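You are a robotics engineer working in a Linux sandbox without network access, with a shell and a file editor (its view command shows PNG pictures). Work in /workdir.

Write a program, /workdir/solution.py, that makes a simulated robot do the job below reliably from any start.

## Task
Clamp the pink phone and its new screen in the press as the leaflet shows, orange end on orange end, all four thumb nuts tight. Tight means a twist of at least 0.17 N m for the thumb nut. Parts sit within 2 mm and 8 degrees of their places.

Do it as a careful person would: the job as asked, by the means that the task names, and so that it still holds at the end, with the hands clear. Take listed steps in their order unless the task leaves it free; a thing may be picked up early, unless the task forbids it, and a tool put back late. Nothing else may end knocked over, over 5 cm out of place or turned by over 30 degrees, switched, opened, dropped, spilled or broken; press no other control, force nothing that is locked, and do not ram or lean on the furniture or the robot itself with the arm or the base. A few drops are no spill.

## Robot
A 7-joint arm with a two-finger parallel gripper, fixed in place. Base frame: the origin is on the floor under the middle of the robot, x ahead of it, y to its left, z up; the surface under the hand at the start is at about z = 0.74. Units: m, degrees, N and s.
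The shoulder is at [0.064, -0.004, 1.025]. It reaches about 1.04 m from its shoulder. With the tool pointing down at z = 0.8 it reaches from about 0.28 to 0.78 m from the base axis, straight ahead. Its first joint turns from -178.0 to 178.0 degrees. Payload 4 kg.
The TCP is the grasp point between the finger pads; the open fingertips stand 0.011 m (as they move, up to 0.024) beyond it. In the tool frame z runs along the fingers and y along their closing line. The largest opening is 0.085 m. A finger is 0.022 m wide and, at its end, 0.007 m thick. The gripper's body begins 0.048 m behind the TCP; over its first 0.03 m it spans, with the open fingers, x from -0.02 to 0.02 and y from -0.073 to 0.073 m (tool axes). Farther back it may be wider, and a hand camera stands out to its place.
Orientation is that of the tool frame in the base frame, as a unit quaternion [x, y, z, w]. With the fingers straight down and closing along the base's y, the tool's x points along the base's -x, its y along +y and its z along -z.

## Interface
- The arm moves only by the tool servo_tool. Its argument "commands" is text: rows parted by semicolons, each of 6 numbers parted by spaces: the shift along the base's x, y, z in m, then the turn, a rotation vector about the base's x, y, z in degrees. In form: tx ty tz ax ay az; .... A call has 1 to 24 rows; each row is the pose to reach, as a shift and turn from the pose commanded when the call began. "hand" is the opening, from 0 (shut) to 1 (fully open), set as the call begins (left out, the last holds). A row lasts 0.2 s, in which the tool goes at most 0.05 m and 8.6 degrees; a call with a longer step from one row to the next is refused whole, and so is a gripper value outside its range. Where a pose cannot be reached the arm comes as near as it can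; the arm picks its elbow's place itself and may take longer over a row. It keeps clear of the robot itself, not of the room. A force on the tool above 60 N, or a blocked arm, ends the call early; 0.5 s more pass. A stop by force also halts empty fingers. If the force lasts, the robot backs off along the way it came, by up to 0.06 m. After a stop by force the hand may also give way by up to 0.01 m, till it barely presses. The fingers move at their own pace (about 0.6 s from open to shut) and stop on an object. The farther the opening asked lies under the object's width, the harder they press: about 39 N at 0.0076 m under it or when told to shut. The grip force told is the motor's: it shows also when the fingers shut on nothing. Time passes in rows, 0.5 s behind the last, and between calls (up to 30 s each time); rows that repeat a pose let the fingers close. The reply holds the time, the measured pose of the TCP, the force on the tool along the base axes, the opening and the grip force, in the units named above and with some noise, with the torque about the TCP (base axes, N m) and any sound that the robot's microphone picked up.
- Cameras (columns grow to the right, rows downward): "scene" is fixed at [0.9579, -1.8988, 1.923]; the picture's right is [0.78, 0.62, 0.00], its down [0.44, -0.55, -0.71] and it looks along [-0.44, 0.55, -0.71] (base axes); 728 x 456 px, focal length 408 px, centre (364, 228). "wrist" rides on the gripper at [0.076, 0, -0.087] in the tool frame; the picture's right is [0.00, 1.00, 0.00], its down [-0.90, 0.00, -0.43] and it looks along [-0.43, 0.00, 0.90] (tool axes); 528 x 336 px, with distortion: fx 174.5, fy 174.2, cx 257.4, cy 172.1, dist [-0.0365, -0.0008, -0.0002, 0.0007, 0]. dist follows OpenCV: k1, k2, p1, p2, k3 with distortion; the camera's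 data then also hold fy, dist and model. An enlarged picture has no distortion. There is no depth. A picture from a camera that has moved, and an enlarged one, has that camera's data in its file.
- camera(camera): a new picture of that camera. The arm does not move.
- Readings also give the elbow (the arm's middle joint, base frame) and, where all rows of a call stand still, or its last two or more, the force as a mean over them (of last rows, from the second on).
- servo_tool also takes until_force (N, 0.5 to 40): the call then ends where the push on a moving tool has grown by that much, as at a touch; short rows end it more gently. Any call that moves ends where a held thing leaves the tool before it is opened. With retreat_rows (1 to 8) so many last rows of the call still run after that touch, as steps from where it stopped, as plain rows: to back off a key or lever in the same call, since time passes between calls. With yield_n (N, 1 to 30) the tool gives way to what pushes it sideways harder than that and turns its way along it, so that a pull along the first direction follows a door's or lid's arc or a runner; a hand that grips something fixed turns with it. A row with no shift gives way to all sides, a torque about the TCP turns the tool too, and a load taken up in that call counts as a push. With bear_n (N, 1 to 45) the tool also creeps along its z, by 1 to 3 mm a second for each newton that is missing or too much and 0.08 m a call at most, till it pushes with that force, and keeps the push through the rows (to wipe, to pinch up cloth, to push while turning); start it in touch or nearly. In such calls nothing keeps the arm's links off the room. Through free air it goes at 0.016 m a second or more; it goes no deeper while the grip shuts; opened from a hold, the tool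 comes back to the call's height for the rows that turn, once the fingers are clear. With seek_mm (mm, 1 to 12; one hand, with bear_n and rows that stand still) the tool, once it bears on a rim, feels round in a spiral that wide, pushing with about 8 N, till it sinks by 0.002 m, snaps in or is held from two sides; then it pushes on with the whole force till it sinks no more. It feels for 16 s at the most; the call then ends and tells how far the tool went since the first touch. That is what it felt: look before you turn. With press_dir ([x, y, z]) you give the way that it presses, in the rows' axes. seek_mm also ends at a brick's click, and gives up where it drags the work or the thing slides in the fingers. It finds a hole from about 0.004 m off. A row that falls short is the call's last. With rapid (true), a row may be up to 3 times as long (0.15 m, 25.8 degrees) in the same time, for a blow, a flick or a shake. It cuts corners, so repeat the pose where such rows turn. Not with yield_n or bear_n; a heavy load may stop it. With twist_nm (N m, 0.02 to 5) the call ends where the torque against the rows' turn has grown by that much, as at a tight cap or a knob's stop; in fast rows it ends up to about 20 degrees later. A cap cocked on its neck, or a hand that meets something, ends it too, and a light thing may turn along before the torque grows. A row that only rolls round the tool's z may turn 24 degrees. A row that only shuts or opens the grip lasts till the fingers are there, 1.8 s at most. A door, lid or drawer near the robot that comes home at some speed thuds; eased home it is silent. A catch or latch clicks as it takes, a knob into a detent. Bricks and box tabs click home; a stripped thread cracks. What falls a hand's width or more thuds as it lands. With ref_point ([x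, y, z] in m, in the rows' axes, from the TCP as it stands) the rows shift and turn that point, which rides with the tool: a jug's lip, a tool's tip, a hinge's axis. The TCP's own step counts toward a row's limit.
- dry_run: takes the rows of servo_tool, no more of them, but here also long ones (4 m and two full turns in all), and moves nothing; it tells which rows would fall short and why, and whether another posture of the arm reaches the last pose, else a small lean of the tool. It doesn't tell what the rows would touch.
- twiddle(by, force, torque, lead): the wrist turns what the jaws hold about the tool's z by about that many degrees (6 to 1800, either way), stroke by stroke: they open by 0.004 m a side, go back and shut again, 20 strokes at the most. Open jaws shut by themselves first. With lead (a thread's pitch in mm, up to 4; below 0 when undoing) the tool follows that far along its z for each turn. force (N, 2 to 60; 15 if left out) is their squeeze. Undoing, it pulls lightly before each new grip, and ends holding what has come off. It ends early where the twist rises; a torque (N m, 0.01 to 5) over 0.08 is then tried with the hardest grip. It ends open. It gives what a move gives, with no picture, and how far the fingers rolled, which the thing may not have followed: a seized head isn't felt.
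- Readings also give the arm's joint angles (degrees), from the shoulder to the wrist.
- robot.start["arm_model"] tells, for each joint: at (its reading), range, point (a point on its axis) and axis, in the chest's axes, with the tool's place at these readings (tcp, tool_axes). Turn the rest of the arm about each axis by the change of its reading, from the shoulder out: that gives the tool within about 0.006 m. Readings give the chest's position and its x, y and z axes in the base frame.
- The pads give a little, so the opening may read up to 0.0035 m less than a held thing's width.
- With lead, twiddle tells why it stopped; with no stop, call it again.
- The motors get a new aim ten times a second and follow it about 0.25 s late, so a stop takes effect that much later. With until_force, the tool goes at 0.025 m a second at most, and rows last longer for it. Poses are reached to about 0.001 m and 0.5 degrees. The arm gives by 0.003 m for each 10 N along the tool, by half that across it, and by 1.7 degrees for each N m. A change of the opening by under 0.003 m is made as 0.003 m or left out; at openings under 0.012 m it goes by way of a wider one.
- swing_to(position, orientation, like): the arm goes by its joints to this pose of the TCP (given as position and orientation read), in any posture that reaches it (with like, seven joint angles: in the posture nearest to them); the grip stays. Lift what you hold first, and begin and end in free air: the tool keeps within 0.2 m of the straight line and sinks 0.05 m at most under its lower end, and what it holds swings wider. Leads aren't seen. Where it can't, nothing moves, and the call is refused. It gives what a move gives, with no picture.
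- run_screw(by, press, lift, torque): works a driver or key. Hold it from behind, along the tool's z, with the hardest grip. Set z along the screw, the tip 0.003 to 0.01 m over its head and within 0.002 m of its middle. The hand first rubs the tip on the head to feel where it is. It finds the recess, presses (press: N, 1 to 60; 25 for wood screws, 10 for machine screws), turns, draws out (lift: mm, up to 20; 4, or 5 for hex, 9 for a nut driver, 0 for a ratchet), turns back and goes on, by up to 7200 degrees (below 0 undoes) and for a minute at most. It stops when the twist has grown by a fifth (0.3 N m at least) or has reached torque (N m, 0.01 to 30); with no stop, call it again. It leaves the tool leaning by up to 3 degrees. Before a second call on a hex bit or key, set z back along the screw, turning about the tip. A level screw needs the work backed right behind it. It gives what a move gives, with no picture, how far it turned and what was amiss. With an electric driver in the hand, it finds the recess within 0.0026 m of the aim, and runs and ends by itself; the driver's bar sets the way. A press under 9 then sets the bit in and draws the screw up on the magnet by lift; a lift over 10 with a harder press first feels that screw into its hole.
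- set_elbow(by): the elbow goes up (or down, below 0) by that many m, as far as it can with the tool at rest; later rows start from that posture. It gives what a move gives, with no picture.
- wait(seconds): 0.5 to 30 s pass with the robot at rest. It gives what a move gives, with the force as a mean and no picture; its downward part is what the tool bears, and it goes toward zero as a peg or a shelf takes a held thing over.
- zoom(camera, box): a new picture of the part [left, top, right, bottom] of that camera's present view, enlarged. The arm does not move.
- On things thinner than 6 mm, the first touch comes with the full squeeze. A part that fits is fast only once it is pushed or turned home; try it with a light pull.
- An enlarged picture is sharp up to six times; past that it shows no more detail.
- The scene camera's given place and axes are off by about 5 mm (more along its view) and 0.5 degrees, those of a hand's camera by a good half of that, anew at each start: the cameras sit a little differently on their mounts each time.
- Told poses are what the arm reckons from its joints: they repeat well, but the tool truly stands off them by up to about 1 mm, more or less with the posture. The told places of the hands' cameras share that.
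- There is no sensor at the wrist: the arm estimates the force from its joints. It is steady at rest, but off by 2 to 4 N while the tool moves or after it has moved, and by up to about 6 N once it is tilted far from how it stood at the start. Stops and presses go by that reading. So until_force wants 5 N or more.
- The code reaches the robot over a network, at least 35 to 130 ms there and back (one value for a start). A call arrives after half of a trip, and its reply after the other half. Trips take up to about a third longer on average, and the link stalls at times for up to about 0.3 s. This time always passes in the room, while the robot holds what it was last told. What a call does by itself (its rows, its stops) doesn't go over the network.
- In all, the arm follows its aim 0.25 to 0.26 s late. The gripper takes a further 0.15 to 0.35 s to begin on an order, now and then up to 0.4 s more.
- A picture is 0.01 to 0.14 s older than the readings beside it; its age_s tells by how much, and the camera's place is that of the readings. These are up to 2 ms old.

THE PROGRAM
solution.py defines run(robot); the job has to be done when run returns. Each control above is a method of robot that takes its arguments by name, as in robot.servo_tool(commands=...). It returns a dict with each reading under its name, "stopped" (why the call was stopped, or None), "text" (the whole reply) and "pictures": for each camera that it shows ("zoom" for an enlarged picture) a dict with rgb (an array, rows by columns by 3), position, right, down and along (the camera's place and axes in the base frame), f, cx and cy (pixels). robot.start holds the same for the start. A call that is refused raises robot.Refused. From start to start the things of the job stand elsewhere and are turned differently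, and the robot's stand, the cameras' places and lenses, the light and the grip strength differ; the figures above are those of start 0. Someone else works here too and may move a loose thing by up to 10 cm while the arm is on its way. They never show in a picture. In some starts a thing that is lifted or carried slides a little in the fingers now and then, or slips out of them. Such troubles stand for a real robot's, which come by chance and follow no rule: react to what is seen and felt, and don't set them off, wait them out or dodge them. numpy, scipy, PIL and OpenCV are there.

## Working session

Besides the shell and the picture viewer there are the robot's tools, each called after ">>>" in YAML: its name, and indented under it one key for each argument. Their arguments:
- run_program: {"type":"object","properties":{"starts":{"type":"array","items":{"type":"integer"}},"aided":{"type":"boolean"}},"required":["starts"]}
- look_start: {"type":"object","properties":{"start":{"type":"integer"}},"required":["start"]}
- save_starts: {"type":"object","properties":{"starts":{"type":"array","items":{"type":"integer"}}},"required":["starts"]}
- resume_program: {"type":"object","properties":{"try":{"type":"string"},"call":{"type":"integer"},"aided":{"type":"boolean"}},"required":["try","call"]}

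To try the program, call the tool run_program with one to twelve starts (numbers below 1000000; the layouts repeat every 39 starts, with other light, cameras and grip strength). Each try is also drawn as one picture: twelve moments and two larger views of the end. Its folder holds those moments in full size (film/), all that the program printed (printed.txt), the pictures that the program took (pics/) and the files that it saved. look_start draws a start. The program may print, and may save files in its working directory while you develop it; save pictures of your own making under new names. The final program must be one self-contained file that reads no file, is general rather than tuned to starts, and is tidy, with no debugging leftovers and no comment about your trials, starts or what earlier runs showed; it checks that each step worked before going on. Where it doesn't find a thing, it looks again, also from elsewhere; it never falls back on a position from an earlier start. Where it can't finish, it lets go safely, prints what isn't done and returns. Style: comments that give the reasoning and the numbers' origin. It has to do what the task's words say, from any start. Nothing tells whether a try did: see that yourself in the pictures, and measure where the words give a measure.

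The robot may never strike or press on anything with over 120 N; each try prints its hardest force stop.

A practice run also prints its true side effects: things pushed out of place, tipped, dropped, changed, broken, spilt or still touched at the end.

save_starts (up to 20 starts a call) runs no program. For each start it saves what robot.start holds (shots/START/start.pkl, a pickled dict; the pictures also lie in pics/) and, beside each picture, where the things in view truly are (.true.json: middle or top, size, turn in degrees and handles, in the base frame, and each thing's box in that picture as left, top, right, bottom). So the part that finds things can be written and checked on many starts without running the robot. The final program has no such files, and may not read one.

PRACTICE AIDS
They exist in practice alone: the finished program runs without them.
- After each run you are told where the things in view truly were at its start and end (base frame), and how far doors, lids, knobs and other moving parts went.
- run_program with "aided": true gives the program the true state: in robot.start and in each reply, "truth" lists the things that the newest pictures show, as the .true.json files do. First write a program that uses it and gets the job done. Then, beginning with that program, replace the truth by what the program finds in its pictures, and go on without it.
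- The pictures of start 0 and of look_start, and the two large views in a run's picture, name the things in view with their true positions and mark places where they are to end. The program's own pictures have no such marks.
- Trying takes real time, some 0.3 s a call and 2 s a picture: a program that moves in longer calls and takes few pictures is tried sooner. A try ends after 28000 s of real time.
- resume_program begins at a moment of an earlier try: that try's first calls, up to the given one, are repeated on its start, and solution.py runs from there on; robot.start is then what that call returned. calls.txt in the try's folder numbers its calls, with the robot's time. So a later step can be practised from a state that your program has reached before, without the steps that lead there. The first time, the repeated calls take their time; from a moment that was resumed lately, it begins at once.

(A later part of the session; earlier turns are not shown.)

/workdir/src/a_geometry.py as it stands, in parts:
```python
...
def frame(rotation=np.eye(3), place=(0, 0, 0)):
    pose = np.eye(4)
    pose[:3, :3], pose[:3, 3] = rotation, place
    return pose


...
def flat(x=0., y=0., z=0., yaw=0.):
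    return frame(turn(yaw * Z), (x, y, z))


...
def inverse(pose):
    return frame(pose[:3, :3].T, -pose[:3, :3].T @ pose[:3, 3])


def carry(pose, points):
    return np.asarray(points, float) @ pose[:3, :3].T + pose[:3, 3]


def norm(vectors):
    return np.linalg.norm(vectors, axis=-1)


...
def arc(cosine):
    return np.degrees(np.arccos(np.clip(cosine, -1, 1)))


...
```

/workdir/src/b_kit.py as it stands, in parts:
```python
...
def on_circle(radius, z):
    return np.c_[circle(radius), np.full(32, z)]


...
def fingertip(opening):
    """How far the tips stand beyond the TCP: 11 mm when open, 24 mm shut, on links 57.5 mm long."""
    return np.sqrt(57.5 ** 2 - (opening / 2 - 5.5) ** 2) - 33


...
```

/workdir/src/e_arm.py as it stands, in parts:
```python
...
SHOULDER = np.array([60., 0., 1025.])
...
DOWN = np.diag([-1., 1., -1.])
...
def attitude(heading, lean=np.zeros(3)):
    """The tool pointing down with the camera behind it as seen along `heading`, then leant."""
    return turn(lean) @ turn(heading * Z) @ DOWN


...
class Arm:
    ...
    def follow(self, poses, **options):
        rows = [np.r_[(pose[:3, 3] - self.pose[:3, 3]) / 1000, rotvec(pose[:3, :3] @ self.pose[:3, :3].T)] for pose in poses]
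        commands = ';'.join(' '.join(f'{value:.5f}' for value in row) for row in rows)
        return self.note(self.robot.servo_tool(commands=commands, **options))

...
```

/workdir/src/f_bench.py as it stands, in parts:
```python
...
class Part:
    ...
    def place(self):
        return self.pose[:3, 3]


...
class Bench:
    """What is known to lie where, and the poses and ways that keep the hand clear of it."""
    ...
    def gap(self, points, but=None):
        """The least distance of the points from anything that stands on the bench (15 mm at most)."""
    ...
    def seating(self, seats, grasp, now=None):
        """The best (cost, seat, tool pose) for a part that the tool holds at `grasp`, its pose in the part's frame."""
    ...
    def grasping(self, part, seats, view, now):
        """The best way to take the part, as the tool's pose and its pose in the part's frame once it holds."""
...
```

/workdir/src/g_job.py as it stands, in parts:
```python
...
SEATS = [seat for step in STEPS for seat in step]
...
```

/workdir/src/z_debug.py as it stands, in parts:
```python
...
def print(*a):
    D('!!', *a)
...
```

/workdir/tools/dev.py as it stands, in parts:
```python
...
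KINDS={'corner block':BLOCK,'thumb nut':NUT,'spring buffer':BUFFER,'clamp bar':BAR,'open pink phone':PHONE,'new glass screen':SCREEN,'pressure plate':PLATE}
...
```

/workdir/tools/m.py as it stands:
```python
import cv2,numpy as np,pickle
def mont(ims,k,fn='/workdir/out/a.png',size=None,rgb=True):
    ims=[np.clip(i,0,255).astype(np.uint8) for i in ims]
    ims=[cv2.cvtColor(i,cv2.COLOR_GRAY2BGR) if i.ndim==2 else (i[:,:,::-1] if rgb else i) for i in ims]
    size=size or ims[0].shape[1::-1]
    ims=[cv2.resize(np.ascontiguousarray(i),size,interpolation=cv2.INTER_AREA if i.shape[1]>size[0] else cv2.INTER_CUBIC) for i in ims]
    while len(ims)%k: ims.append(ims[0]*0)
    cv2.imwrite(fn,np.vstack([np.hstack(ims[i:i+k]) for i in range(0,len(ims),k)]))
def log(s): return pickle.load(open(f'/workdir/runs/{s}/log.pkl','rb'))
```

```bash
cd /workdir && cat src/c_vision.py src/d_finding.py
```

```text
# ---------------------------------------------------------------- seeing

class Lens:
    """What is learnt about the wrist camera: the error of its told pose, and its colour cast."""

    def __init__(self):
        self.error, self.white = np.eye(4), np.ones(3, np.float32)


class View:
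    """One enlarged, undistorted picture with the tool's pose at that moment."""

    def __init__(self, picture, tool, opening, lens):
        axes = Rotation.from_matrix(np.c_[picture['right'], picture['down'], picture['along']]).as_matrix()
        self.told, self.tool, self.lens = frame(axes, np.multiply(picture['position'], 1000)), tool, lens
        self.focal, self.centre = picture['f'], np.array([picture['cx'], picture['cy']]) - .5
        raw = np.asarray(picture['rgb'], np.float32)
        self.rgb, light = (cv2.GaussianBlur(image, (0, 0), np.clip(self.focal / 600, .9, 1.4)) for image in (raw, raw ** 2))
        # Edges are found in the picture's square root, so that those in the dark count too; most of
        # it is plain, so the median is the grain, which serves as the unit. They are placed in its
        # square, which goes with the light that the lens blurs: elsewhere bright things look swollen.
        tensor = gradients(np.sqrt(self.rgb + 10))
        self.tensor = tensor / max(float(np.median(tensor[..., 0] + tensor[..., 2])), .02)
        self.light = gradients(light)
        self.free = np.zeros(self.rgb.shape[:2], np.uint8)
        self.free[3:-3, 3:-3] = 1
        self.known = {}
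        for box in finger_shape(opening).boxes:
            self.hide(carry(tool, box[:3] + grid(*[(-1, 1)] * 3) * (box[3:6] + .5)))

    def hide(self, corners):
        """Leaves out of account what the convex body with these corners covers."""
        corners = corners[carry(inverse(self.camera), corners)[:, 2] > 5]
        if len(corners):
            cv2.fillConvexPoly(self.free, cv2.convexHull(self.project(corners).astype(np.int32)), 0)
        self.known = {}

    def without(self, bodies):
        """A copy of this view with these convex bodies hidden too."""
        view = copy(self)
        view.free = self.free.copy()
        for corners in bodies:
            view.hide(corners)
        return view

    @property
    def camera(self):
        return self.told @ self.lens.error

    def project(self, points):
        local = carry(inverse(self.camera), points)
        return local[..., :2] / np.maximum(local[..., 2:], 5) * self.focal + self.centre

    def scale(self, points):
        """Pixels per mm at these points."""
        return self.focal / np.maximum(carry(inverse(self.camera), points)[..., 2], 5)

    def read(self, image, points):
        """Values of an image of this view where the points appear; 0 outside it."""
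        pixels = self.project(points).astype(np.float32)
        pixels = pixels.reshape(-1, *pixels.shape[-2:])
        values = cv2.remap(image, pixels, None, cv2.INTER_NEAREST)
        return values.reshape(np.shape(points)[:-1] + image.shape[2:])

    def shows(self, points):
        return self.read(self.free, points) > 0

    def colour(self, name):
        """Mask of one of the kit's colours, by ratios of the channels, which light does not change."""
        if name in self.known:
            return self.known[name]
        r, g, b = cv2.split(self.rgb / self.lens.white + 4)
        value, low = np.maximum(np.maximum(r, g), b), np.minimum(np.minimum(r, g), b)
        usual = np.median(value[self.free > 0])
        green = (g > 1.07 * r) & (g > 1.05 * b)
        masks = {
            'teal': lambda: (r < .55 * np.minimum(g, b)) & (b > 30),
            'yellow': lambda: (b < .55 * g) & (r > .98 * g) & (r < 1.5 * g),
            'orange': lambda: (r > 1.45 * g) & (g > 1.25 * b),
            'red': lambda: (r > 1.9 * g) & (r > 1.9 * b),
            'pink': lambda: (r > 1.2 * g) & (b > 1.05 * g),
            'green': lambda: green,
            'black': lambda: (value < .68 * usual) & (value - low < .25 * value + 5),
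            'white': lambda: (low > .75 * value) & ~green & (value > .75 * usual),
            'bare': lambda: (low > .75 * value) & ~green & (value > .55 * usual) & (self.busy() < 4),
        }
        return self.known.setdefault(name, masks[name]().astype(np.uint8))

    def busy(self):
        """Edge strength in any direction."""
        return np.sqrt(self.tensor[..., 0] + self.tensor[..., 2])

    def clutter(self, known):
        """Mask of the plain edges in the picture, less those within the outline of the `known` points."""
        mask = (self.busy() > 5).astype(np.uint8) & self.free
        return cv2.fillConvexPoly(mask, cv2.convexHull(self.project(known).astype(np.int32)), 0)

    def edge_maps(self, tolerance):
        """For 8 directions, how plainly an edge of that direction runs within `tolerance` pixels (0..1)."""
        tolerance = round(2 * tolerance) / 2
        if tolerance in self.known:
            return self.known[tolerance]
        size = 2 * int(tolerance * .5) + 1
        maps = []
        for angle in np.arange(8) * np.pi / 8:
            strength = clarity(across(self.tensor, np.cos(angle), np.sin(angle))).astype(np.float32)
            strength = cv2.GaussianBlur(cv2.dilate(strength, np.ones((size, size))), (0, 0), tolerance * .5)
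            maps.append(np.where(self.free, strength, np.float32(.35)))
        return self.known.setdefault(tolerance, np.array(maps))

    def edges(self, shape, pose, others=()):
        """The shape's edges in this view, less those behind other things."""
        eye = self.camera[:3, 3]
        points, directions, weights = shape.seen_from(carry(inverse(pose), eye))
        world = carry(pose, points)
        keep = self.shows(world)
        rays = world + np.arange(0, 100, 3)[:, None, None] * unit(eye - world)
        for other, where in others:
            keep &= other.distance(carry(inverse(where), rays)).min(0) > .8
        return points[keep], directions[keep], weights[keep]

    def normals(self, points, directions):
        tangents = unit(self.project(points + .1 * directions) - self.project(points))
        return np.c_[tangents[:, 1], -tangents[:, 0]]

    def nearest_edges(self, points, normals, reach):
        """How far along each normal the picture's edge lies (pixels), and how plain it is (0..1)."""
        steps = span(reach + 2, .5)
        pixels = (self.project(points)[:, None] + steps[:, None] * normals[:, None]).astype(np.float32)
        strength, light = (across(cv2.remap(tensor, pixels, None, cv2.INTER_CUBIC), normals[:, :1], normals[:, 1:])
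                           for tensor in (self.tensor, self.light))
        rows, inner = np.arange(len(points)), steps[1:-1]
        merit = peaks(strength) * np.sqrt(strength[:, 1:-1]) * np.exp(-(inner / reach) ** 2) * (abs(inner) <= reach + .5)
        found = merit.argmax(1)
        apart = np.where(peaks(light), abs(inner - inner[found, None]), np.inf)
        placed = np.where(apart.min(1) <= 1.5, apart.argmin(1), found)
        before, here, after = (light[rows, placed + k] for k in range(3))
        fraction = np.clip((before - after) / np.minimum(before - 2 * here + after, -1e-6), -1, 1) / 2
        return inner[placed] + .5 * fraction, clarity(strength[rows, found + 1]) * (merit[rows, found] > 0)


def gradients(image):
    """The tensor (xx, xy, yy) of a colour picture's gradient."""
    gx, gy = (cv2.Sobel(image, cv2.CV_32F, k, 1 - k) for k in (1, 0))
    return np.dstack([(gx * gx).sum(2), (gx * gy).sum(2), (gy * gy).sum(2)])


def peaks(rows):
    return (rows[:, 1:-1] >= rows[:, :-2]) & (rows[:, 1:-1] > rows[:, 2:])


def across(tensor, nx, ny):
    """Gradient across an edge of normal (nx, ny), less that along it."""
    across2 = tensor[..., 0] * nx * nx + 2 * tensor[..., 1] * nx * ny + tensor[..., 2] * ny * ny
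    return np.sqrt(np.maximum(3 * across2 - 2 * (tensor[..., 0] + tensor[..., 2]), 0))


def clarity(strength):
    """0 for grain (under 1.5 times its median), rising towards 1 for a plain edge."""
    excess = np.maximum(strength - 1.5, 0)
    return excess / (excess + 2)


def search(view, shape, poses, shifts, tolerance, keep=5, others=()):
    """Tries every pose at every shift against the picture's edges; returns the best few poses.

    An edge that is found adds to the score and one that is missing takes from it, so a pose that
    explains more of the picture beats one that shows little. `tolerance` is in mm.
    """
    camera = view.camera
    maps = view.edge_maps(max(1.5, tolerance * view.scale(poses[0][:3, 3])))
    height, width = maps.shape[1:]
    moves = (shifts @ camera[:3, :3]).astype(np.float32)
    results = []
    for pose in poses:
        if others:
            points, directions, weights = view.edges(shape, pose, others)
        else:
            points, directions, weights = shape.seen_from(carry(inverse(pose), camera[:3, 3]))
        if len(points) < 8:
            continue
        # 70 points spread evenly by weight stand for them all.
        pick = np.searchsorted(np.cumsum(weights), (np.arange(70) + .5) / 70 * weights.sum())
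        points = carry(pose, points[pick])
        layer = np.round(bearing(view.normals(points, directions[pick] @ pose[:3, :3].T)) / 22.5).astype(int) % 8
        local = carry(inverse(camera), points).astype(np.float32)
        zoom = np.float32(view.focal) / np.maximum(local[:, 2] + moves[:, 2:], 5)
        u, v = (np.clip((local[:, k] + moves[:, k:k + 1]) * zoom + np.float32(view.centre[k] + .5), 0, limit - 1)
                .astype(np.int32) for k, limit in enumerate((width, height)))
        score = (maps[layer, v, u].mean(1) - .35) * weights.sum()
        for _ in range(min(keep, 1 + len(shifts) // 600)):
            best = score.argmax()
            results.append((score[best], shifted(pose, shifts[best])))
            score[norm(shifts - shifts[best]) < 8 * tolerance] = -np.inf
    chosen = []
    probe = shape.radius * np.eye(3)
    for _, pose in sorted(results, key=lambda result: -result[0]):
        if all(norm(carry(pose, probe) - carry(other, probe)).max() > 2.5 * tolerance for other in chosen):
            chosen.append(pose)
            if len(chosen) == keep:
                break
    return chosen


class Fit:
    """A fitted pose; support is the share of the expected edges found there, score their net length."""

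    def __init__(self, pose, support=0., score=-np.inf):
        self.pose, self.support, self.score = pose, support, score


def fit(views, shape, pose, doubt, reaches=(2, 1.2, .7, .5), others=(), axes=np.eye(3), calibrate=False):
    """Moves the shape till its edges lie on those of the pictures (robust Gauss-Newton).

    doubt: how far the first pose may be off along and about `axes` (3 mm, 3 degrees).
    reaches: how far from each edge the picture is searched in each round (mm).
    calibrate: the error of the camera's told pose is solved for too.
    """
    lens = views[0].lens
    # The told pose of a hand camera is good to about 3 mm (more along its view) and 0.3 degrees.
    stiffness = 1 / np.r_[doubt, [3, 3, 5, .4, .4, .4]] ** 2
    unknowns = 12 if calibrate else 6
    moved, shown = np.zeros(12), None
    for reach in reaches:
        if shown is None or not others:
            shown = [view.edges(shape, pose, others) for view in views]
        rows = []
        for view, (points, directions, weights) in zip(views, shown):
            if len(points) < 4:
                continue
            camera, points = view.camera, carry(pose, points)
            normals = view.normals(points, directions @ pose[:3, :3].T)
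            scale = view.scale(points)
            pixels = max(2., reach * np.median(scale))
            offset, plain = view.nearest_edges(points, normals, pixels)
            local = carry(inverse(camera), points)
            pull = np.c_[normals, -(normals * local[:, :2]).sum(1) / local[:, 2]] * scale[:, None]
            world = pull @ camera[:3, :3].T
            rows.append(np.c_[world @ axes, np.radians(np.cross(points - pose[:3, 3], world)) @ axes,
                              -pull, -np.radians(np.cross(local, pull)),
                              offset, plain, weights, np.full(len(points), pixels)])
        if not rows:
            return Fit(pose)
        rows = np.vstack(rows)
        slopes, (offset, plain, weights, pixels) = rows[:, :unknowns], rows[:, 12:].T
        step, trust = np.zeros(12), plain * weights / weights.mean()
        for softness in (1, .5, .3, .3):
            # Neighbouring samples share their errors, so each counts as good to a pixel only.
            weight = trust / (1 + ((offset - slopes @ step[:unknowns]) / (softness * pixels)) ** 2) ** 2
            step[:unknowns] = np.linalg.solve(slopes.T @ (slopes * weight[:, None]) + np.diag(stiffness[:unknowns]),
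                                              slopes.T @ (weight * offset) - (stiffness * moved)[:unknowns])
        moved += step
        pose = frame(turn(axes @ step[3:6]) @ pose[:3, :3], pose[:3, 3] + axes @ step[:3])
        if calibrate:
            lens.error = lens.error @ frame(turn(step[9:]), step[6:9])
    found = np.minimum(1, 1.5 * plain) * np.exp(-((offset - slopes @ step[:unknowns]) / (.6 * pixels)) ** 2)
    return Fit(pose, found @ weights / weights.sum(), (found - .45) @ weights / len(views) - 2 * stiffness[:3] @ moved[:3] ** 2)


# ---------------------------------------------------------------- finding things

def painted(view, kind, pose):
    """The share of the part's marks that have their colour (of the worst colour)."""
    eye = carry(inverse(pose), view.camera[:3, 3])
    shares = []
    for colour, points in kind.paint:
        if not kind.long:  # small parts may lie any way up, so their whole near side is read
            points = kind.skin[kind.shape.distance(kind.skin + 2 * unit(eye - kind.skin)) > .8] * .8
        points = carry(pose, points)
        points = points[view.shows(points)]
        shares.append(view.read(view.colour(colour), points).mean() if len(points) else .5)
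    return min(shares)


def attitudes(kind, tumbled=False):
    """The ways a part may lie: flat, leaning on something or, after a fall, on any side."""
    if kind.long:
        return [turn(yaw * Z) for yaw in range(0, 180, 4)]
    leans = [np.eye(3)] + [turn(lean * turn(way * Z) @ X) for lean, ways in ((15, 6), (32, 12))
                           for way in np.arange(ways) * 360 / ways]
    if kind.spin == 0:
        return leans + [turn(lean * turn(way * Z) @ X) for lean in range(50, 181, 16) if tumbled for way in range(0, 360, 15)]
    sides = [turn(lean * axis) for axis in (X, Y) for lean in (-115, -90, -65, 65, 90, 115)] \
        + [turn(180 * X), turn(90 * unit(Y - X))]
    return [turn(yaw * Z) @ lean for lean in leans + sides * tumbled for yaw in range(0, 360, 10)]


def settle(views, kind, poses, doubt, others=(), axes=np.eye(3), reaches=(2.5, 1.5, 1, .7, .5)):
    """Fits the part from each first guess and returns the best fit whose colours are right."""
    best = Fit(poses[0] if len(poses) else None)
    for pose in poses:
        found = fit(views, kind.shape, pose, doubt, reaches, others, axes)
        if found.score > best.score:
            # A long part's outline does not tell its ends apart; its orange tab does.
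            ends = [found.pose, found.pose @ flat(yaw=180)][:1 + kind.long]
            shares = [np.mean([painted(view, kind, end) for view in views]) for end in ends]
            if max(shares) > .4:
                best = Fit(ends[int(np.argmax(shares))], found.support, found.score)
    return best


def close_fit(views, kind, near, tumbled=False, others=()):
    """The pose of a part whose middle is within some 8 mm of that of the pose `near`."""
    if kind.long:
        poses = [near @ frame(turn((roll, pitch, yaw))) for roll, pitch, yaw in
                 grid(span(24, 12) if tumbled else [0], span(24, 8) if tumbled else [0], span(8, 2))]
        doubt = (5, 5, 5) + ((8, 8, 3) if tumbled else (1, 1, 3))
    else:
        poses, doubt = [frame(way, near[:3, 3]) for way in attitudes(kind, tumbled)], (5, 5, 4, 12, 12, 12)
    guesses = []
    for view in views:
        guesses += search(view, kind.shape, poses, grid(span(8, 1.3), span(8, 1.3)), 1.3, 8 // len(views) + 2)
    return settle(views, kind, guesses, doubt, others)


def plan_view(view, image, level, step):
    """An image of this view as seen from straight above on the plane z = level, and its cells' places."""
    eye = view.camera[:3, 3]
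    height, width = view.free.shape
    rays = np.c_[(grid((0, width), (0, height))[:, :2] - view.centre) / view.focal, np.ones(4)] @ view.camera[:3, :3].T
    corners = eye + rays * ((level - eye[2]) / np.minimum(rays[:, 2:], -.5))
    xs, ys = (np.arange(low, high, step) for low, high in zip(corners.min(0)[:2], corners.max(0)[:2]))
    places = grid(xs, ys, [level]).reshape(len(xs), len(ys), 3)
    return view.read(image, places), places


def disc_mean(image, inner, outer):
    reach = np.arange(-int(outer), int(outer) + 1)
    radius = np.hypot(reach[:, None], reach)
    kernel = ((radius >= inner) & (radius <= outer)).astype(np.float32)
    return cv2.filter2D(image.astype(np.float32), -1, kernel / kernel.sum())


def spot_small(view, kind, table):
    """Patches of the part's colour and size that stand out from what is round them, with how well they do."""
    step, radius, eye = 1.5, kind.size[0] / 2, view.camera[:3, 3]
    level = table + 2 + kind.size[2] * .7
    mask, places = plan_view(view, view.colour(kind.paint[0][0]), level, step)
    seen = view.shows(places)
    if kind is not BUFFER:
        # Black and white are told against the surroundings: the arm's own shadow lies over the bench.
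        value = view.read((view.rgb / view.lens.white).mean(2), places)
        value[~seen] = np.median(value[seen])
        around = cv2.medianBlur(np.clip(value, 0, 255).astype(np.uint8), 41) + 1.
        mask = mask * (value > 1.13 * around if kind is BLOCK else value < .68 * around)
    mask = mask * seen
    merit = disc_mean(mask, 0, .9 * radius / step) - disc_mean(mask, (radius + 5) / step, (radius + 12) / step)
    merit *= disc_mean(seen, 0, (radius + 2) / step) > .95
    patches = []
    while merit.max() > .35 and len(patches) < 8:
        place = places[np.unravel_index(merit.argmax(), merit.shape)]
        patches.append((merit.max(), place + (place - eye) * .2 * kind.size[2] / (eye[2] - level)))
        merit[norm(places - place) < 1.6 * radius] = 0
    return patches


def spot_long(view, kind, table):
    """Outlines of the part's size, tried wherever its main colour fills enough of the ground."""
    level = table + RISER_HEIGHT + kind.size[2] / 2 - 3
    colour = kind.paint[-1 if kind is PHONE else 0][0]
    mask, places = plan_view(view, view.colour(colour) & view.free, level, 3)
    if kind is PHONE:  # its middle is mixed, but lies 50 mm from its orange tab
        likely = disc_mean(mask, 13, 20) > .01
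    else:
        likely = disc_mean(mask, 0, .4 * kind.size[1] / 3) > .5
    if not likely.any():
        return []
    shifts = places[likely]
    middle = shifts.mean(0)
    return search(view, kind.shape, [frame(way, middle) for way in attitudes(kind)], shifts - middle, 2.5, 6)


def spot(view, kind, table, tumbled=False):
    """What looks like a part of this kind in a wide view, as (likeness from 0 to 1, pose)."""
    seen = []
    if kind.long:
        for pose in spot_long(view, kind, table):
            found = settle([view], kind, [pose], (5, 5, 4, 2, 2, 4), reaches=(4, 3, 2, 1.5))
            whole = view.shows(carry(found.pose, kind.skin)).mean()
            seen.append((found.support * whole * painted(view, kind, found.pose) ** .5, found.pose))
    else:
        for merit, place in spot_small(view, kind, table):
            poses = [frame(way, place) for way in attitudes(kind)[:36]]
            guesses = search(view, kind.shape, poses, grid(span(4.5, 1.5), span(4.5, 1.5)), 1.5, 2)
            found = settle([view], kind, guesses, (3, 3, 2, 10, 10, 12), reaches=(3, 2, 1.5))
            likeness = found.support * min(1, merit / .7) ** .5
            # The fit is surer of the place, the patch of the height: slide along the line of sight.
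            eye = view.camera[:3, 3]
            middle = eye + (found.pose[:3, 3] - eye) * (place[2] - eye[2]) / (found.pose[2, 3] - eye[2])
            if likeness > .45:
                seen.append((likeness, frame(found.pose[:3, :3], middle)))
            elif tumbled:
                seen.append((.45 + .1 * merit, frame(place=place)))
    return [(likeness, pose) for likeness, pose in seen if likeness > .45]


def spot_mats(view, table):
    """Places on the green boards with nothing within 28 mm."""
    plain, places = plan_view(view, view.colour('green') & view.free & (view.busy() < 4), table + BOARD_HEIGHT, 4)
    return places[::2, ::2][disc_mean(plain, 0, 7)[::2, ::2] > .97]


def spot_press(view, table):
    """The empty press, by its teal pad: a whole rectangle of the right size. None if there is none."""
    mask, places = plan_view(view, view.colour('teal') & view.free, table + BASE_HEIGHT + PAD_HEIGHT, 2)
    for contour in cv2.findContours(mask, cv2.RETR_EXTERNAL, cv2.CHAIN_APPROX_NONE)[0]:
        points = places[contour[:, 0, 1], contour[:, 0, 0], :2].astype(np.float32)
        middle, (length, width), yaw = cv2.minAreaRect(points)
        if length < width:
            length, width, yaw = width, length, yaw + 90
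        pose = flat(*middle, table + BASE_HEIGHT, yaw)
        if (abs(length - 100) < 16 and abs(width - 48) < 12 and cv2.contourArea(points) > .7 * length * width
                and view.shows(carry(pose, grid((-62, 62), (-36, 36)))).all()):
            return pose if pose[:2, 1] @ pose[:2, 3] > 0 else pose @ flat(yaw=180)
    return None


def spot_leaflets(views, press):
    """The leaflets behind the work, as (half width, pose of the middle of the foot).

    They stand loose, so the hand has to miss them. A foot is a long straight line with bright
    paper behind it and darker bench before it; lines printed on the paper lie further back.
    """
    ws, us, lines = span(800, 2), np.arange(110, 240, 2), []
    for yaw in span(8, .5):
        line = press @ flat(z=-BASE_HEIGHT, yaw=yaw)
        places = carry(line, grid(ws, us)).reshape(len(ws), len(us), 3)
        votes, looks = np.zeros((2, len(ws), len(us)), np.float32)
        for view in views:
            layers = np.dstack([view.rgb[..., 0], view.colour('white'), view.colour('green'), view.free])
            paper, bench, nearer = (view.read(layers, places + by * line[:3, 1]) for by in (3.5, -3.5, -11))
            shown = paper[..., 3] * nearer[..., 3]
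            brighter = paper[..., 0] > 1.13 * np.maximum(bench[..., 0], nearer[..., 0])
            votes += shown * brighter * paper[..., 1] * (1 - nearer[..., 2])
            looks += shown
        lines.append((line, (votes > .4 * looks).astype(np.float32)))
    leaflets = []
    while True:
        fill = np.array([cv2.blur(foot, (3, 61), borderType=cv2.BORDER_CONSTANT) for _, foot in lines])
        longer = np.array([cv2.blur(foot, (3, 201), borderType=cv2.BORDER_CONSTANT) for _, foot in lines])
        if fill.max() < .6:
            return leaflets
        k, i, j = np.unravel_index(((fill >= .6) * (fill + longer + 2 - us / 150)).argmax(), fill.shape)
        line, foot = lines[k]
        # A small part in front of the foot may break the line for up to 40 mm.
        run = cv2.morphologyEx(cv2.morphologyEx(foot[:, j:j + 1], cv2.MORPH_OPEN, np.ones((9, 1))),
                               cv2.MORPH_CLOSE, np.ones((21, 1)))[:, 0] > 0
        run[max(0, i - 10):i + 11] = True
        pieces = np.cumsum(~run)
        low, high = ws[run & (pieces == pieces[i])][[0, -1]]
        leaflets.append(((high - low) / 2 + 1, line @ flat((low + high) / 2, us[j])))
        for _, foot in lines:
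            foot[(ws > low - 80) & (ws < high + 80)] = 0


def leaflet_body(half, foot):
    """A tilted box that holds the whole wedge, as (shape, pose)."""
    slope, length = np.degrees(np.arctan2(LEAFLET_HEIGHT, LEAFLET_DEPTH)), np.hypot(LEAFLET_HEIGHT, LEAFLET_DEPTH)
    return Shape([(0, 0, 0, half, length / 2, 85, 0)]), foot @ frame(turn(slope * X)) @ flat(0, length / 2, -85)


def leaflet_corners(half, foot):
    return carry(foot, np.vstack([grid((-half, half), [LEAFLET_DEPTH * t], (0, LEAFLET_HEIGHT * t))
                                  for t in np.linspace(0, 1, 12)]))
```

>>> resume_program:
  try: "013_start0"
  call: 132
  aided: true

```text
start 0: the program ran to its end; ended at 279 s after 38 calls; force stops 0; side effects: none; picture: runs/014_start0/film.png
truly, at the start (base frame, m): corner block middle [0.369, 0.246, 0.749], turned -1.0 degrees; corner block middle [0.471, 0.237, 0.754], turned 59.0 degrees; corner block middle [0.313, 0.425, 0.749], turned 78.0 degrees; open pink phone middle [0.183, 0.532, 0.755], turned -42.0 degrees; new glass screen middle [0.247, 0.603, 0.753], turned -42.0 degrees; pressure plate middle [0.311, 0.673, 0.757], turned -42.0 degrees; clamp bar middle [0.638, 0.326, 0.756], turned -45.0 degrees; clamp bar middle [0.677, 0.364, 0.756], turned -45.0 degrees; spring buffer middle [0.459, 0.607, 0.745], turned -111.0 degrees; spring buffer middle [0.492, 0.545, 0.745], turned -46.0 degrees; spring buffer middle [0.493, 0.136, 0.745], turned 149.0 degrees; spring buffer middle [0.529, 0.516, 0.745], turned -103.0 degrees; thumb nut middle [0.369, 0.367, 0.747], turned 30.0 degrees; thumb nut middle [0.517, 0.288, 0.752], turned -63.0 degrees; thumb nut middle [0.413, 0.345, 0.747], turned -140.0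 degrees; thumb nut middle [0.743, 0.395, 0.747], turned 108.0 degrees
truly, at the end (base frame, m): corner block middle [0.459, 0.395, 0.764], turned -135.0 degrees; corner block middle [0.366, 0.487, 0.764], turned 135.0 degrees; open pink phone middle [0.435, 0.463, 0.763], turned -45.0 degrees; new glass screen middle [0.276, 0.376, 0.741], turned 45.0 degrees; clamp bar middle [0.638, 0.326, 0.756], turned -45.0 degrees; clamp bar middle [0.677, 0.364, 0.756], turned -45.0 degrees; spring buffer middle [0.493, 0.136, 0.745], turned 149.0 degrees; thumb nut middle [0.369, 0.367, 0.747], turned 30.0 degrees; thumb nut middle [0.517, 0.288, 0.752], turned -63.0 degrees; thumb nut middle [0.413, 0.345, 0.747], turned -140.0 degrees; clamp parts board middle [0.592, 0.28, 0.746], turned -45.0 degrees; screen press base middle [0.435, 0.463, 0.772], turned -45.0 degrees; small battery middle [0.636, 0.092, 0.756], turned -45.0 degrees; rumble motor middle [0.686, 0.042, 0.749], turned -45.0 degrees; control board middle [0.738, 0.118, 0.755], turned -45.0 degrees; shell parts board middle [0.741, 0.122, 0.746], turned -45.0 degrees
cpu 0 mishaps 0 []
```

>>> resume_program:
  try: "013_start2"
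  call: 337
  aided: true

```text
start 2: the program ran to its end; ended at 1349 s after 8 calls; force stops 0; side effects: none; picture: runs/015_start2/film.png
truly, at the start (base frame, m): corner block middle [0.712, 0.204, 0.753], turned 83.0 degrees; corner block middle [0.445, 0.256, 0.752], turned 48.0 degrees; corner block middle [0.391, 0.277, 0.749], turned -117.0 degrees; corner block middle [0.532, 0.043, 0.752], turned 57.0 degrees; open pink phone middle [0.195, 0.475, 0.755], turned -43.0 degrees; new glass screen middle [0.26, 0.545, 0.753], turned -43.0 degrees; pressure plate middle [0.325, 0.614, 0.757], turned -43.0 degrees; clamp bar middle [0.621, 0.27, 0.756], turned -45.0 degrees; clamp bar middle [0.66, 0.309, 0.756], turned -45.0 degrees; spring buffer middle [0.371, 0.329, 0.745], turned -73.0 degrees; thumb nut middle [0.658, 0.163, 0.752], turned -120.0 degrees; thumb nut middle [0.43, 0.204, 0.752], turned -156.0 degrees; thumb nut middle [0.407, 0.134, 0.747], turned -92.0 degrees; screen press base middle [0.435, 0.393, 0.772], turned -45.0 degrees; screen parts board middle [0.26, 0.545, 0.746], turned -43.0 degrees
truly, at the end (base frame, m): corner block middle [0.459, 0.325, 0.764], turned -137.0 degrees; corner block middle [0.504, 0.37, 0.764], turned -45.0 degrees; corner block middle [0.411, 0.462, 0.764], turned 46.0 degrees; open pink phone middle [0.436, 0.393, 0.762], turned -44.0 degrees; new glass screen middle [0.435, 0.393, 0.767], turned -44.0 degrees; pressure plate middle [0.435, 0.393, 0.774], turned -44.0 degrees; clamp bar middle [0.46, 0.368, 0.783], turned -135.0 degrees; clamp bar middle [0.409, 0.419, 0.783], turned 45.0 degrees; spring buffer middle [0.494, 0.401, 0.792], turned -80.0 degrees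; spring buffer middle [0.427, 0.335, 0.792], turned 176.0 degrees; spring buffer middle [0.442, 0.451, 0.792], turned -40.0 degrees; thumb nut middle [0.442, 0.452, 0.804], turned 0.0 degrees; thumb nut middle [0.427, 0.334, 0.804], turned -42.0 degrees; thumb nut middle [0.494, 0.401, 0.804], turned 80.0 degrees; screen press base middle [0.435, 0.393, 0.772], turned -45.0 degrees; press leaflet middle [0.628, 0.561, 0.873], turned -43.0 degrees
cpu 0 mishaps 0 []
```

```bash
cd /workdir && cut -c1-260 runs/014_start0/dev.txt; echo; cut -c1-400 runs/015_start2/dev.txt
```

```text
[6] touch with 58 19.70 58.00 19.48 [-0.2, -1.5, 1.7]
[9] [([0.276, 0.376, 0.741], 0)]
[12] touch 61.90 18.40 18.56 [0.5, -1.3, 3.0]
[14] plain 51.70 5.30 23.00 [0.6, -3.6, 8.2]
[15]   stopped servo_tool stopped in row 3: the held thing left the tool; the commanded pose is now the measured one
[16] lifted 50.00 0.00 776.10 [([0.274, 0.38, 0.741], 0)]
[22] touch 61.90 20.40 18.56 [0.3, -1.2, 2.1]
[23] press2 54.40 0.80 22.10 [-1.0, -0.9, 4.9]
[25] lifted 54.00 0.00 779.80 [([0.275, 0.378, 0.741], 0)]
[31] touch 61.90 18.20 18.56 [-0.1, -1.2, 1.6]
[32] bear 58.00 18.60 19.40 [0.1, 0.1, 5.1]
[34] lifted 58.00 18.70 777.40 [([0.276, 0.375, 0.759], 0)]

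[3]   stopped twiddle the twist at the wrist rose to the torque asked for
[3]   twiddle 2.00 2 [494.1 401.2 823.8] [0.2, -1.2, -0.8]
[3] 0.24 the twist at the wrist rose to the torque asked for []
[4]   twiddle 200.00 4 [494.  401.  823.5] [-0.8, -1.9, 0.2]
[4] 0.30 None []
[5]   twiddle 200.00 4 [494.  401.  823.6] [-0.5, 0.6, 1.0]
[5] 0.40 None []
[6]   twiddle 200.00 3 [492.9 400.4 823.8] [-1.0, -0.4, -0.2]
[6] 0.50 None []
[7]   twiddle 200.00 3 [493.3 400.9 824.2] [-0.6, -1.8, 1.1]
[7] 0.70 None []
[8]   stopped twiddle it turns too hard, or the strokes slip, at about 0.44 N m
[8]   twiddle 160.00 4 [494.1 401.  825.4] [-0.6, -1.2, 1.0]
[8] 1.00 it turns too hard, or the strokes slip, at about 0.44 N m []
```

```bash
cd /workdir
ls shots | tr '\n' ' '; ls shots/8 shots/8/pics; python3 -c "
import json
t=json.load(open('shots/8/pics/'+sorted(__import__('os').listdir('shots/8/pics'))[2]))
print(type(t), str(t)[:600])
"; cat tools/dev.py tools/replay.py tools/harvest.py tools/ed.py
```

```text
0 1 10 11 12 13 14 15 16 17 18 19 2 20 21 22 23 24 25 26 27 28 29 3 30 31 32 33 34 35 36 37 38 4 5 6 7 8 9 shots/8:
pics
start.pkl

shots/8/pics:
000_scene.json
000_scene.png
000_scene.true.json
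000_wrist.json
000_wrist.png
000_wrist.true.json
<class 'dict'> {'time_s': 0.0, 'things': [{'name': 'corner block', 'centre': [0.605, 0.339, 0.753], 'size': [0.023, 0.023, 0.019], 'yaw': 46.0, 'tilt': 24, 'foot_top_z': [0.74, 0.767]}, {'name': 'corner block', 'centre': [0.784, 0.486, 0.749], 'size': [0.023, 0.023, 0.019], 'yaw': -70.0, 'tilt': 0, 'foot_top_z': [0.74, 0.759]}, {'name': 'corner block', 'centre': [0.422, 0.207, 0.749], 'size': [0.023, 0.023, 0.019], 'yaw': 128.0, 'tilt': 0, 'foot_top_z': [0.74, 0.759]}, {'name': 'corner block', 'centre': [0.479, 0.287, 0.749], 'size': [0.023, 0.023, 0.019], 'yaw': -103.0, 'tilt': 0, 'foot_top_z': [0.74, 0.759
import sys,glob,pickle,time
sys.path.insert(0,'/workdir/tools')
from m import *
for f in sorted(glob.glob('/workdir/src/[a-y]_*.py')): exec(compile(open(f).read(),f,'exec'),globals())
BYNAME={k.name:k for k in (BLOCK,PHONE,SCREEN,PLATE,BAR,BUFFER,NUT)}
np.set_printoptions(precision=2,suppress=True,linewidth=200)
STARTS=['011_start%d'%s for s in (8,2,6,9,10,14,16,18,26,28,33,36)]
def V(l,lens):
    T=l['pose'].copy() if 'pose' in l else frame(Rotation.from_quat(l['q']).as_matrix(),l['p'])
    T[:3,3]*=1000
    v=View(l['pic'],T,l['w']*1000,lens); v.raw=l['pic']['rgb']; return v
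def draw(v,items,sc=1,mask=True):
    im=cv2.resize(getattr(v,'raw',v.rgb).astype(np.uint8),None,fx=sc,fy=sc,interpolation=cv2.INTER_CUBIC).copy()
    if mask:
        cs=cv2.findContours(cv2.resize(v.free,im.shape[1::-1],interpolation=cv2.INTER_NEAREST),cv2.RETR_LIST,cv2.CHAIN_APPROX_NONE)[0]
        cv2.drawContours(im,cs,-1,(0,255,255),1)
    for it in items:
        P=carry(it[1],v.edges(it[0],it[1],it[2] if len(it)>2 else ())[0])
        for u in v.project(P):
            cv2.circle(im,tuple((((u+.5)*sc-.5)*16).astype(int).tolist()),14,(255,0,255),-1,cv2.LINE_AA,4)
    return im
def label(im,t,y=18):
    cv2.putText(im,t,(4,y),0,.55,(0,0,0),3,cv2.LINE_AA); cv2.putText(im,t,(4,y),0,.55,(255,255,0),1,cv2.LINE_AA); return im
KINDS={'corner block':BLOCK,'thumb nut':NUT,'spring buffer':BUFFER,'clamp bar':BAR,'open pink phone':PHONE,'new glass screen':SCREEN,'pressure plate':PLATE}
def setup(s):
    L=log(s); lens=Lens(); e,press=pickle.load(open('/workdir/out/cal.pkl','rb'))[s]; lens.error=e
    v=V(L[0],lens); c=np.median(v.read(v.rgb,carry(press,grid(span(90,6),(-75,-55,55,75)))),0); lens.white=(c/c.mean()).astype(np.float32)
    return L,lens,press
def tilt(T): return float(arc(T[2,2]))

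def H(pat='*'): return [r for f in sorted(glob.glob(f'/workdir/out/h_{pat}.pkl')) for r in pickle.load(open(f,'rb'))]
def HV(r):
    lens=Lens(); lens.error,lens.white=r['lens']; out=[]
    for w in r['views']:
        v=View(w['pic'],w['tool'],w['w'],lens); v.raw=w['pic']['rgb']; out.append(v)
    return out
def built(r): return [(PRESS,r['press'])]+[(BYNAME[n].shape,r['press']@p) for n,p in r['seated']]
"""exec-able: rep(run) replays a try's log through the current solution; returns its globals. stop=N raises Stop at call N."""
import pickle,sys,glob
class Stop(BaseException): pass
class Fake:
    class Refused(Exception): pass
    def __init__(s,run,stop,echo):
        s.L=pickle.load(open(glob.glob(f'/workdir/runs/{run}*/log.pkl')[0] if '_' not in run else f'/workdir/runs/{run}/log.pkl','rb')); s.start=s.L[0][2]; s.i=0; s.stop=stop; s.echo=True
    def __getattr__(s,name):
        def call(**kw):
            s.i+=1
            if s.i>=min(s.stop,len(s.L)) : raise Stop
            n,k,o=s.L[s.i]
            if n!=name: print('DIVERGED at',s.i,n,name); raise Stop
            if isinstance(o,str): raise s.Refused(o)
            return o
        return call
def rep(run,stop=10**9,echo=False,own=True,patch=None):
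    g={}; exec(compile(open(f'/workdir/runs/{run}/solution.py' if own else '/workdir/solution.py').read(),'solution.py','exec'),g)
    if not echo: g['_print']=lambda *a:None
    init=g['Job'].__init__
    def i2(j,r): init(j,r); g['JOB']=j
    g['Job'].__init__=i2
    if patch: patch(g)
    f=Fake(run,stop,echo); g['FAKE']=f
    try: g['run'](f)
    except Stop: pass
    return g
import sys,pickle; sys.path.insert(0,'/workdir/tools')
from replay import *
def harvest(run):
    out=[]
    def patch(g):
        J=g['Job']; lk=g['Arm'].look
        def look(a,p,h):
            v=lk(a,p,h); i=g['FAKE'].i; o=g['FAKE'].L[i][2]
            v.raw=dict(pic=o['pictures']['zoom'],tool=a.pose.copy(),w=a.opening,i=i,truth=o.get('truth')); g['LASTV']=v; return v
        g['Arm'].look=look
        def rec(j,what,kind,pose,views,**k):
            out.append(dict(run=run,what=what,kind=kind.name,pose=pose.copy(),views=[v.raw for v in views],lens=(j.arm.lens.error,j.arm.lens.white),press=j.bench.press,seated=[(s.kind.name,s.pose) for s in j.bench.seated],**k))
        s0=J.sits
        def sits(j,s):
            r=s0(j,s); rec(j,'sits',s.kind,j.bench.press@s.pose,[g['LASTV']]); return r
        J.sits=sits; c0=J.check_grasp
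        def cg(j):
            e=j.arm.pose@g['inverse'](j.grasp); k=j.held
            try: c0(j)
            finally: rec(j,'hand',k,e,[g['LASTV']])
        J.check_grasp=cg; l0=J.locate
        def loc(j,p,v):
            l0(j,p,v)
            if len(v)==2: rec(j,'two',p.kind,p.pose,v,tumbled=p.tumbled)
        J.locate=loc
    rep(run,patch=patch); pickle.dump(out,open(f'/workdir/out/h_{run}.pkl','wb')); print(run,len(out))
for r in sys.argv[1:]: harvest(r)
def sub(f,a,b):
    f='/workdir/'+f; s=open(f).read(); assert s.count(a)==1,(f,s.count(a),a); open(f,'w').write(s.replace(a,b))
def between(f,a,b,new):
    f='/workdir/'+f; s=open(f).read(); assert s.count(a)==1,(f,s.count(a),a); i=s.index(a); j=s.index(b,i+1) if b else len(s); open(f,'w').write(s[:i]+new+s[j:])
```

```bash
cd /workdir && cat > tools/t_plan.py <<'E'
"""offline: can every part of every layout (as far as the start pictures list them) be taken?"""
import json; exec(open('/workdir/tools/dev.py').read())
def things(s):
    out={}
    for c in ('scene','wrist'):
        for t in json.load(open(f'/workdir/shots/{s}/pics/000_{c}.true.json'))['things']: out[(t['name'],tuple(t['centre']))]=t
    return list(out.values())
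class FV:
    def __init__(s,boards): s.b=boards
    def clutter(s,k): return 'clutter'
    def colour(s,n): return n
    def read(s,im,P):
        v=np.zeros(P.shape[:-1])
        if im=='green':
            for h,T in s.b: v=np.maximum(v,(abs(carry(inverse(T),P)[...,:2])<h).all(-1))
        return v
def layout(s):
    T=things(s); P=lambda t:flat(*np.multiply(t['centre'],1000),t['yaw'])
    pr=[t for t in T if t['name']=='screen press base']
    if not pr: return None
    press=P(pr[0]); press[2,3]=754; b=Bench(press); b.leaflets=[]
    for t in T:
        if 'leaflet' in t['name']:
            f=P(t); f[2,3]=740; b.leaflets.append((500*t['size'][0],f@flat(0,-96.5)))
    b.loose=[Part(KINDS[t['name']],P(t)) for t in T if t['name'] in KINDS]
    for p,t in zip(b.loose,[t for t in T if t['name'] in KINDS]): p.tilt=t['tilt']
    return b,FV([(np.multiply(t['size'][:2],500),P(t)) for t in T if 'board' in t['name'] and 'parts' in t['name']])
if __name__=='__main__':
  for s in map(int,sys.argv[1:]) if sys.argv[1:] else range(39):
    r=layout(s)
    if r is None: print(s,'no press'); continue
    b,v=r; o=[]
    for p in b.loose:
        rad=norm((p.place-SHOULDER)[:2])
        if rad<700 and rad>300 and b.gap(p.place+on_circle(30,5),p)>14: continue
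        seats=[q for q in SEATS if q.kind is p.kind]; b.seated=SEATS[:SEATS.index(seats[0])]
        try:
            tool,g=b.grasping(p,seats,v,frame(attitude(225)))
            e=Rotation.from_matrix(inverse(p.pose)[:3,:3]@tool[:3,:3]@DOWN).as_euler('ZYX',degrees=True)
            if arc(-tool[2,2])>1 or rad>700: o.append('%s r%.0f p%.0f r%.0f tip%.0f%s'%(p.kind.name[-5:],rad,e[1],e[2],(tool@flat(z=fingertip(p.kind.size[1])))[2,3]-p.place[2],' R' if b.seating(seats,g)[1] is None else ''))
        except Mishap: o.append('%s r%.0f NONE'%(p.kind.name[-5:],rad))
    print(s,len(b.loose),'|'.join(o))
E
time python3 tools/t_plan.py
```

```text
0 no press
1 no press
2 13 
3 13 plate r737 p0 r4 tip-4|p bar r710 p0 r0 tip-2|b nut r716 p0 r0 tip-4
4 no press
5 no press
6 no press
7 no press
8 no press
9 15 plate r713 p0 r0 tip-4|p bar r710 p0 r0 tip-2
10 no press
11 no press
12 no press
13 no press
14 no press
15 no press
16 no press
17 no press
18 13 block r712 p0 r0 tip-6|p bar r738 p0 r-4 tip-2|b nut r806 p0 r20 tip-0|b nut r717 p0 r0 tip-4
19 no press
20 14 block r730 p5 r0 tip-5|plate r712 p0 r0 tip-4|p bar r710 p0 r0 tip-2|uffer r707 p0 r0 tip-3
21 no press
22 no press
23 no press
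24 no press
25 10 p bar r738 p0 r-4 tip-2
26 no press
27 no press
28 no press
29 no press
30 no press
31 12 block r747 p10 r0 tip-5|plate r717 p0 r0 tip-4|p bar r710 p0 r0 tip-2|b nut r710 p0 r0 tip-4
32 no press
33 12 creen r733 p5 r-0 tip-4|plate r792 p20 r-0 tip-4
34 no press
35 11 b nut r734 p0 r10 tip-4
36 no press
37 12 plate r701 p0 r0 tip-4|p bar r723 p0 r-4 tip-2|b nut r706 p0 r0 tip-4
38 13 
real	0m2.834s
user	0m2.661s
sys	0m0.133s
```

```bash
cd /workdir && cut -c1-330 runs/013_start33/dev.txt | head -8; python3 - <<'E'
import pickle,numpy as np
for s in range(39):
    d=pickle.load(open(f'shots/{s}/start.pkl','rb')); p=np.array(d['position'])*1000-(60,0,0)
    print(s,'az%.0f r%.0f z%.0f'%(np.degrees(np.arctan2(p[1],p[0])),np.hypot(*p[:2]),p[2]),np.round(d['joint angles']).astype(int).tolist() if s in(4,33,5,6,10,19) else '',end='; ')
E
```

```text
[1] REFUSED swing_to it found no way there; nothing moved
[1] !! Trying again: it found no way there; nothing moved.
[2] REFUSED swing_to it found no way there; nothing moved
[2] !! Trying again: it found no way there; nothing moved.
[3] REFUSED swing_to it found no way there; nothing moved
[3] !! Trying again: it found no way there; nothing moved.
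[3] !! Not done: corner block, corner block, corner block, corner block, phone, screen, pressure plate, clamp bar, clamp bar, buffer, buffer, buffer, buffer, thumb nut, thumb nut, thumb nut, thumb nut
[4]   stopped servo_tool stopped in row 2: the arm was blocked (arm near the robot's body); the commanded pose is now the measured one
0 az46 r474 z986 ; 1 az-10 r400 z1081 ; 2 az58 r425 z1060 ; 3 az72 r418 z1057 ; 4 az100 r382 z1073 [93, 10, -8, 90, 2, 80, 79]; 5 az12 r401 z1070 [-32, 24, -66, 86, 22, 84, 146]; 6 az-15 r499 z990 [10, 32, 43, 81, -22, 76, -147]; 7 az1 r400 z1042 ; 8 az-8 r362 z1090 ; 9 az55 r457 z1039 ; 10 az73 r485 z1009 [73, 26, 0, 80, 0, 74, 107]; 11 az4 r434 z1001 ; 12 az39 r496 z1047 ; 13 az85 r450 z1015 ; 14 az-12 r448 z1012 ; 15 az82 r363 z1089 ; 16 az15 r401 z1082 ; 17 az17 r402 z1066 ; 18 az57 r424 z1065 ; 19 az71 r437 z1087 [70, 17, -1, 78, 0, 84, 109]; 20 az72 r437 z993 ; 21 az34 r490 z988 ; 22 az33 r492 z1030 ; 23 az-1 r401 z1018 ; 24 az-13 r400 z1071 ; 25 az77 r443 z1029 ; 26 az22 r478 z1031 ; 27 az87 r368 z1089 ; 28 az-15 r485 z1014 ; 29 az32 r492 z1027 ; 30 az-11 r485 z1000 ; 31 az69 r434 z1048 ; 32 az34 r492 z1019 ; 33 az106 r473 z1023 [94, 25, -18, 80, 8, 76, 67]; 34 az63 r429 z1077 ; 35 az75 r440 z1028 ; 36 az28 r407 z1078 ; 37 az79 r444 z1028 ; 38 az73 r439 z1060 ; 
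```

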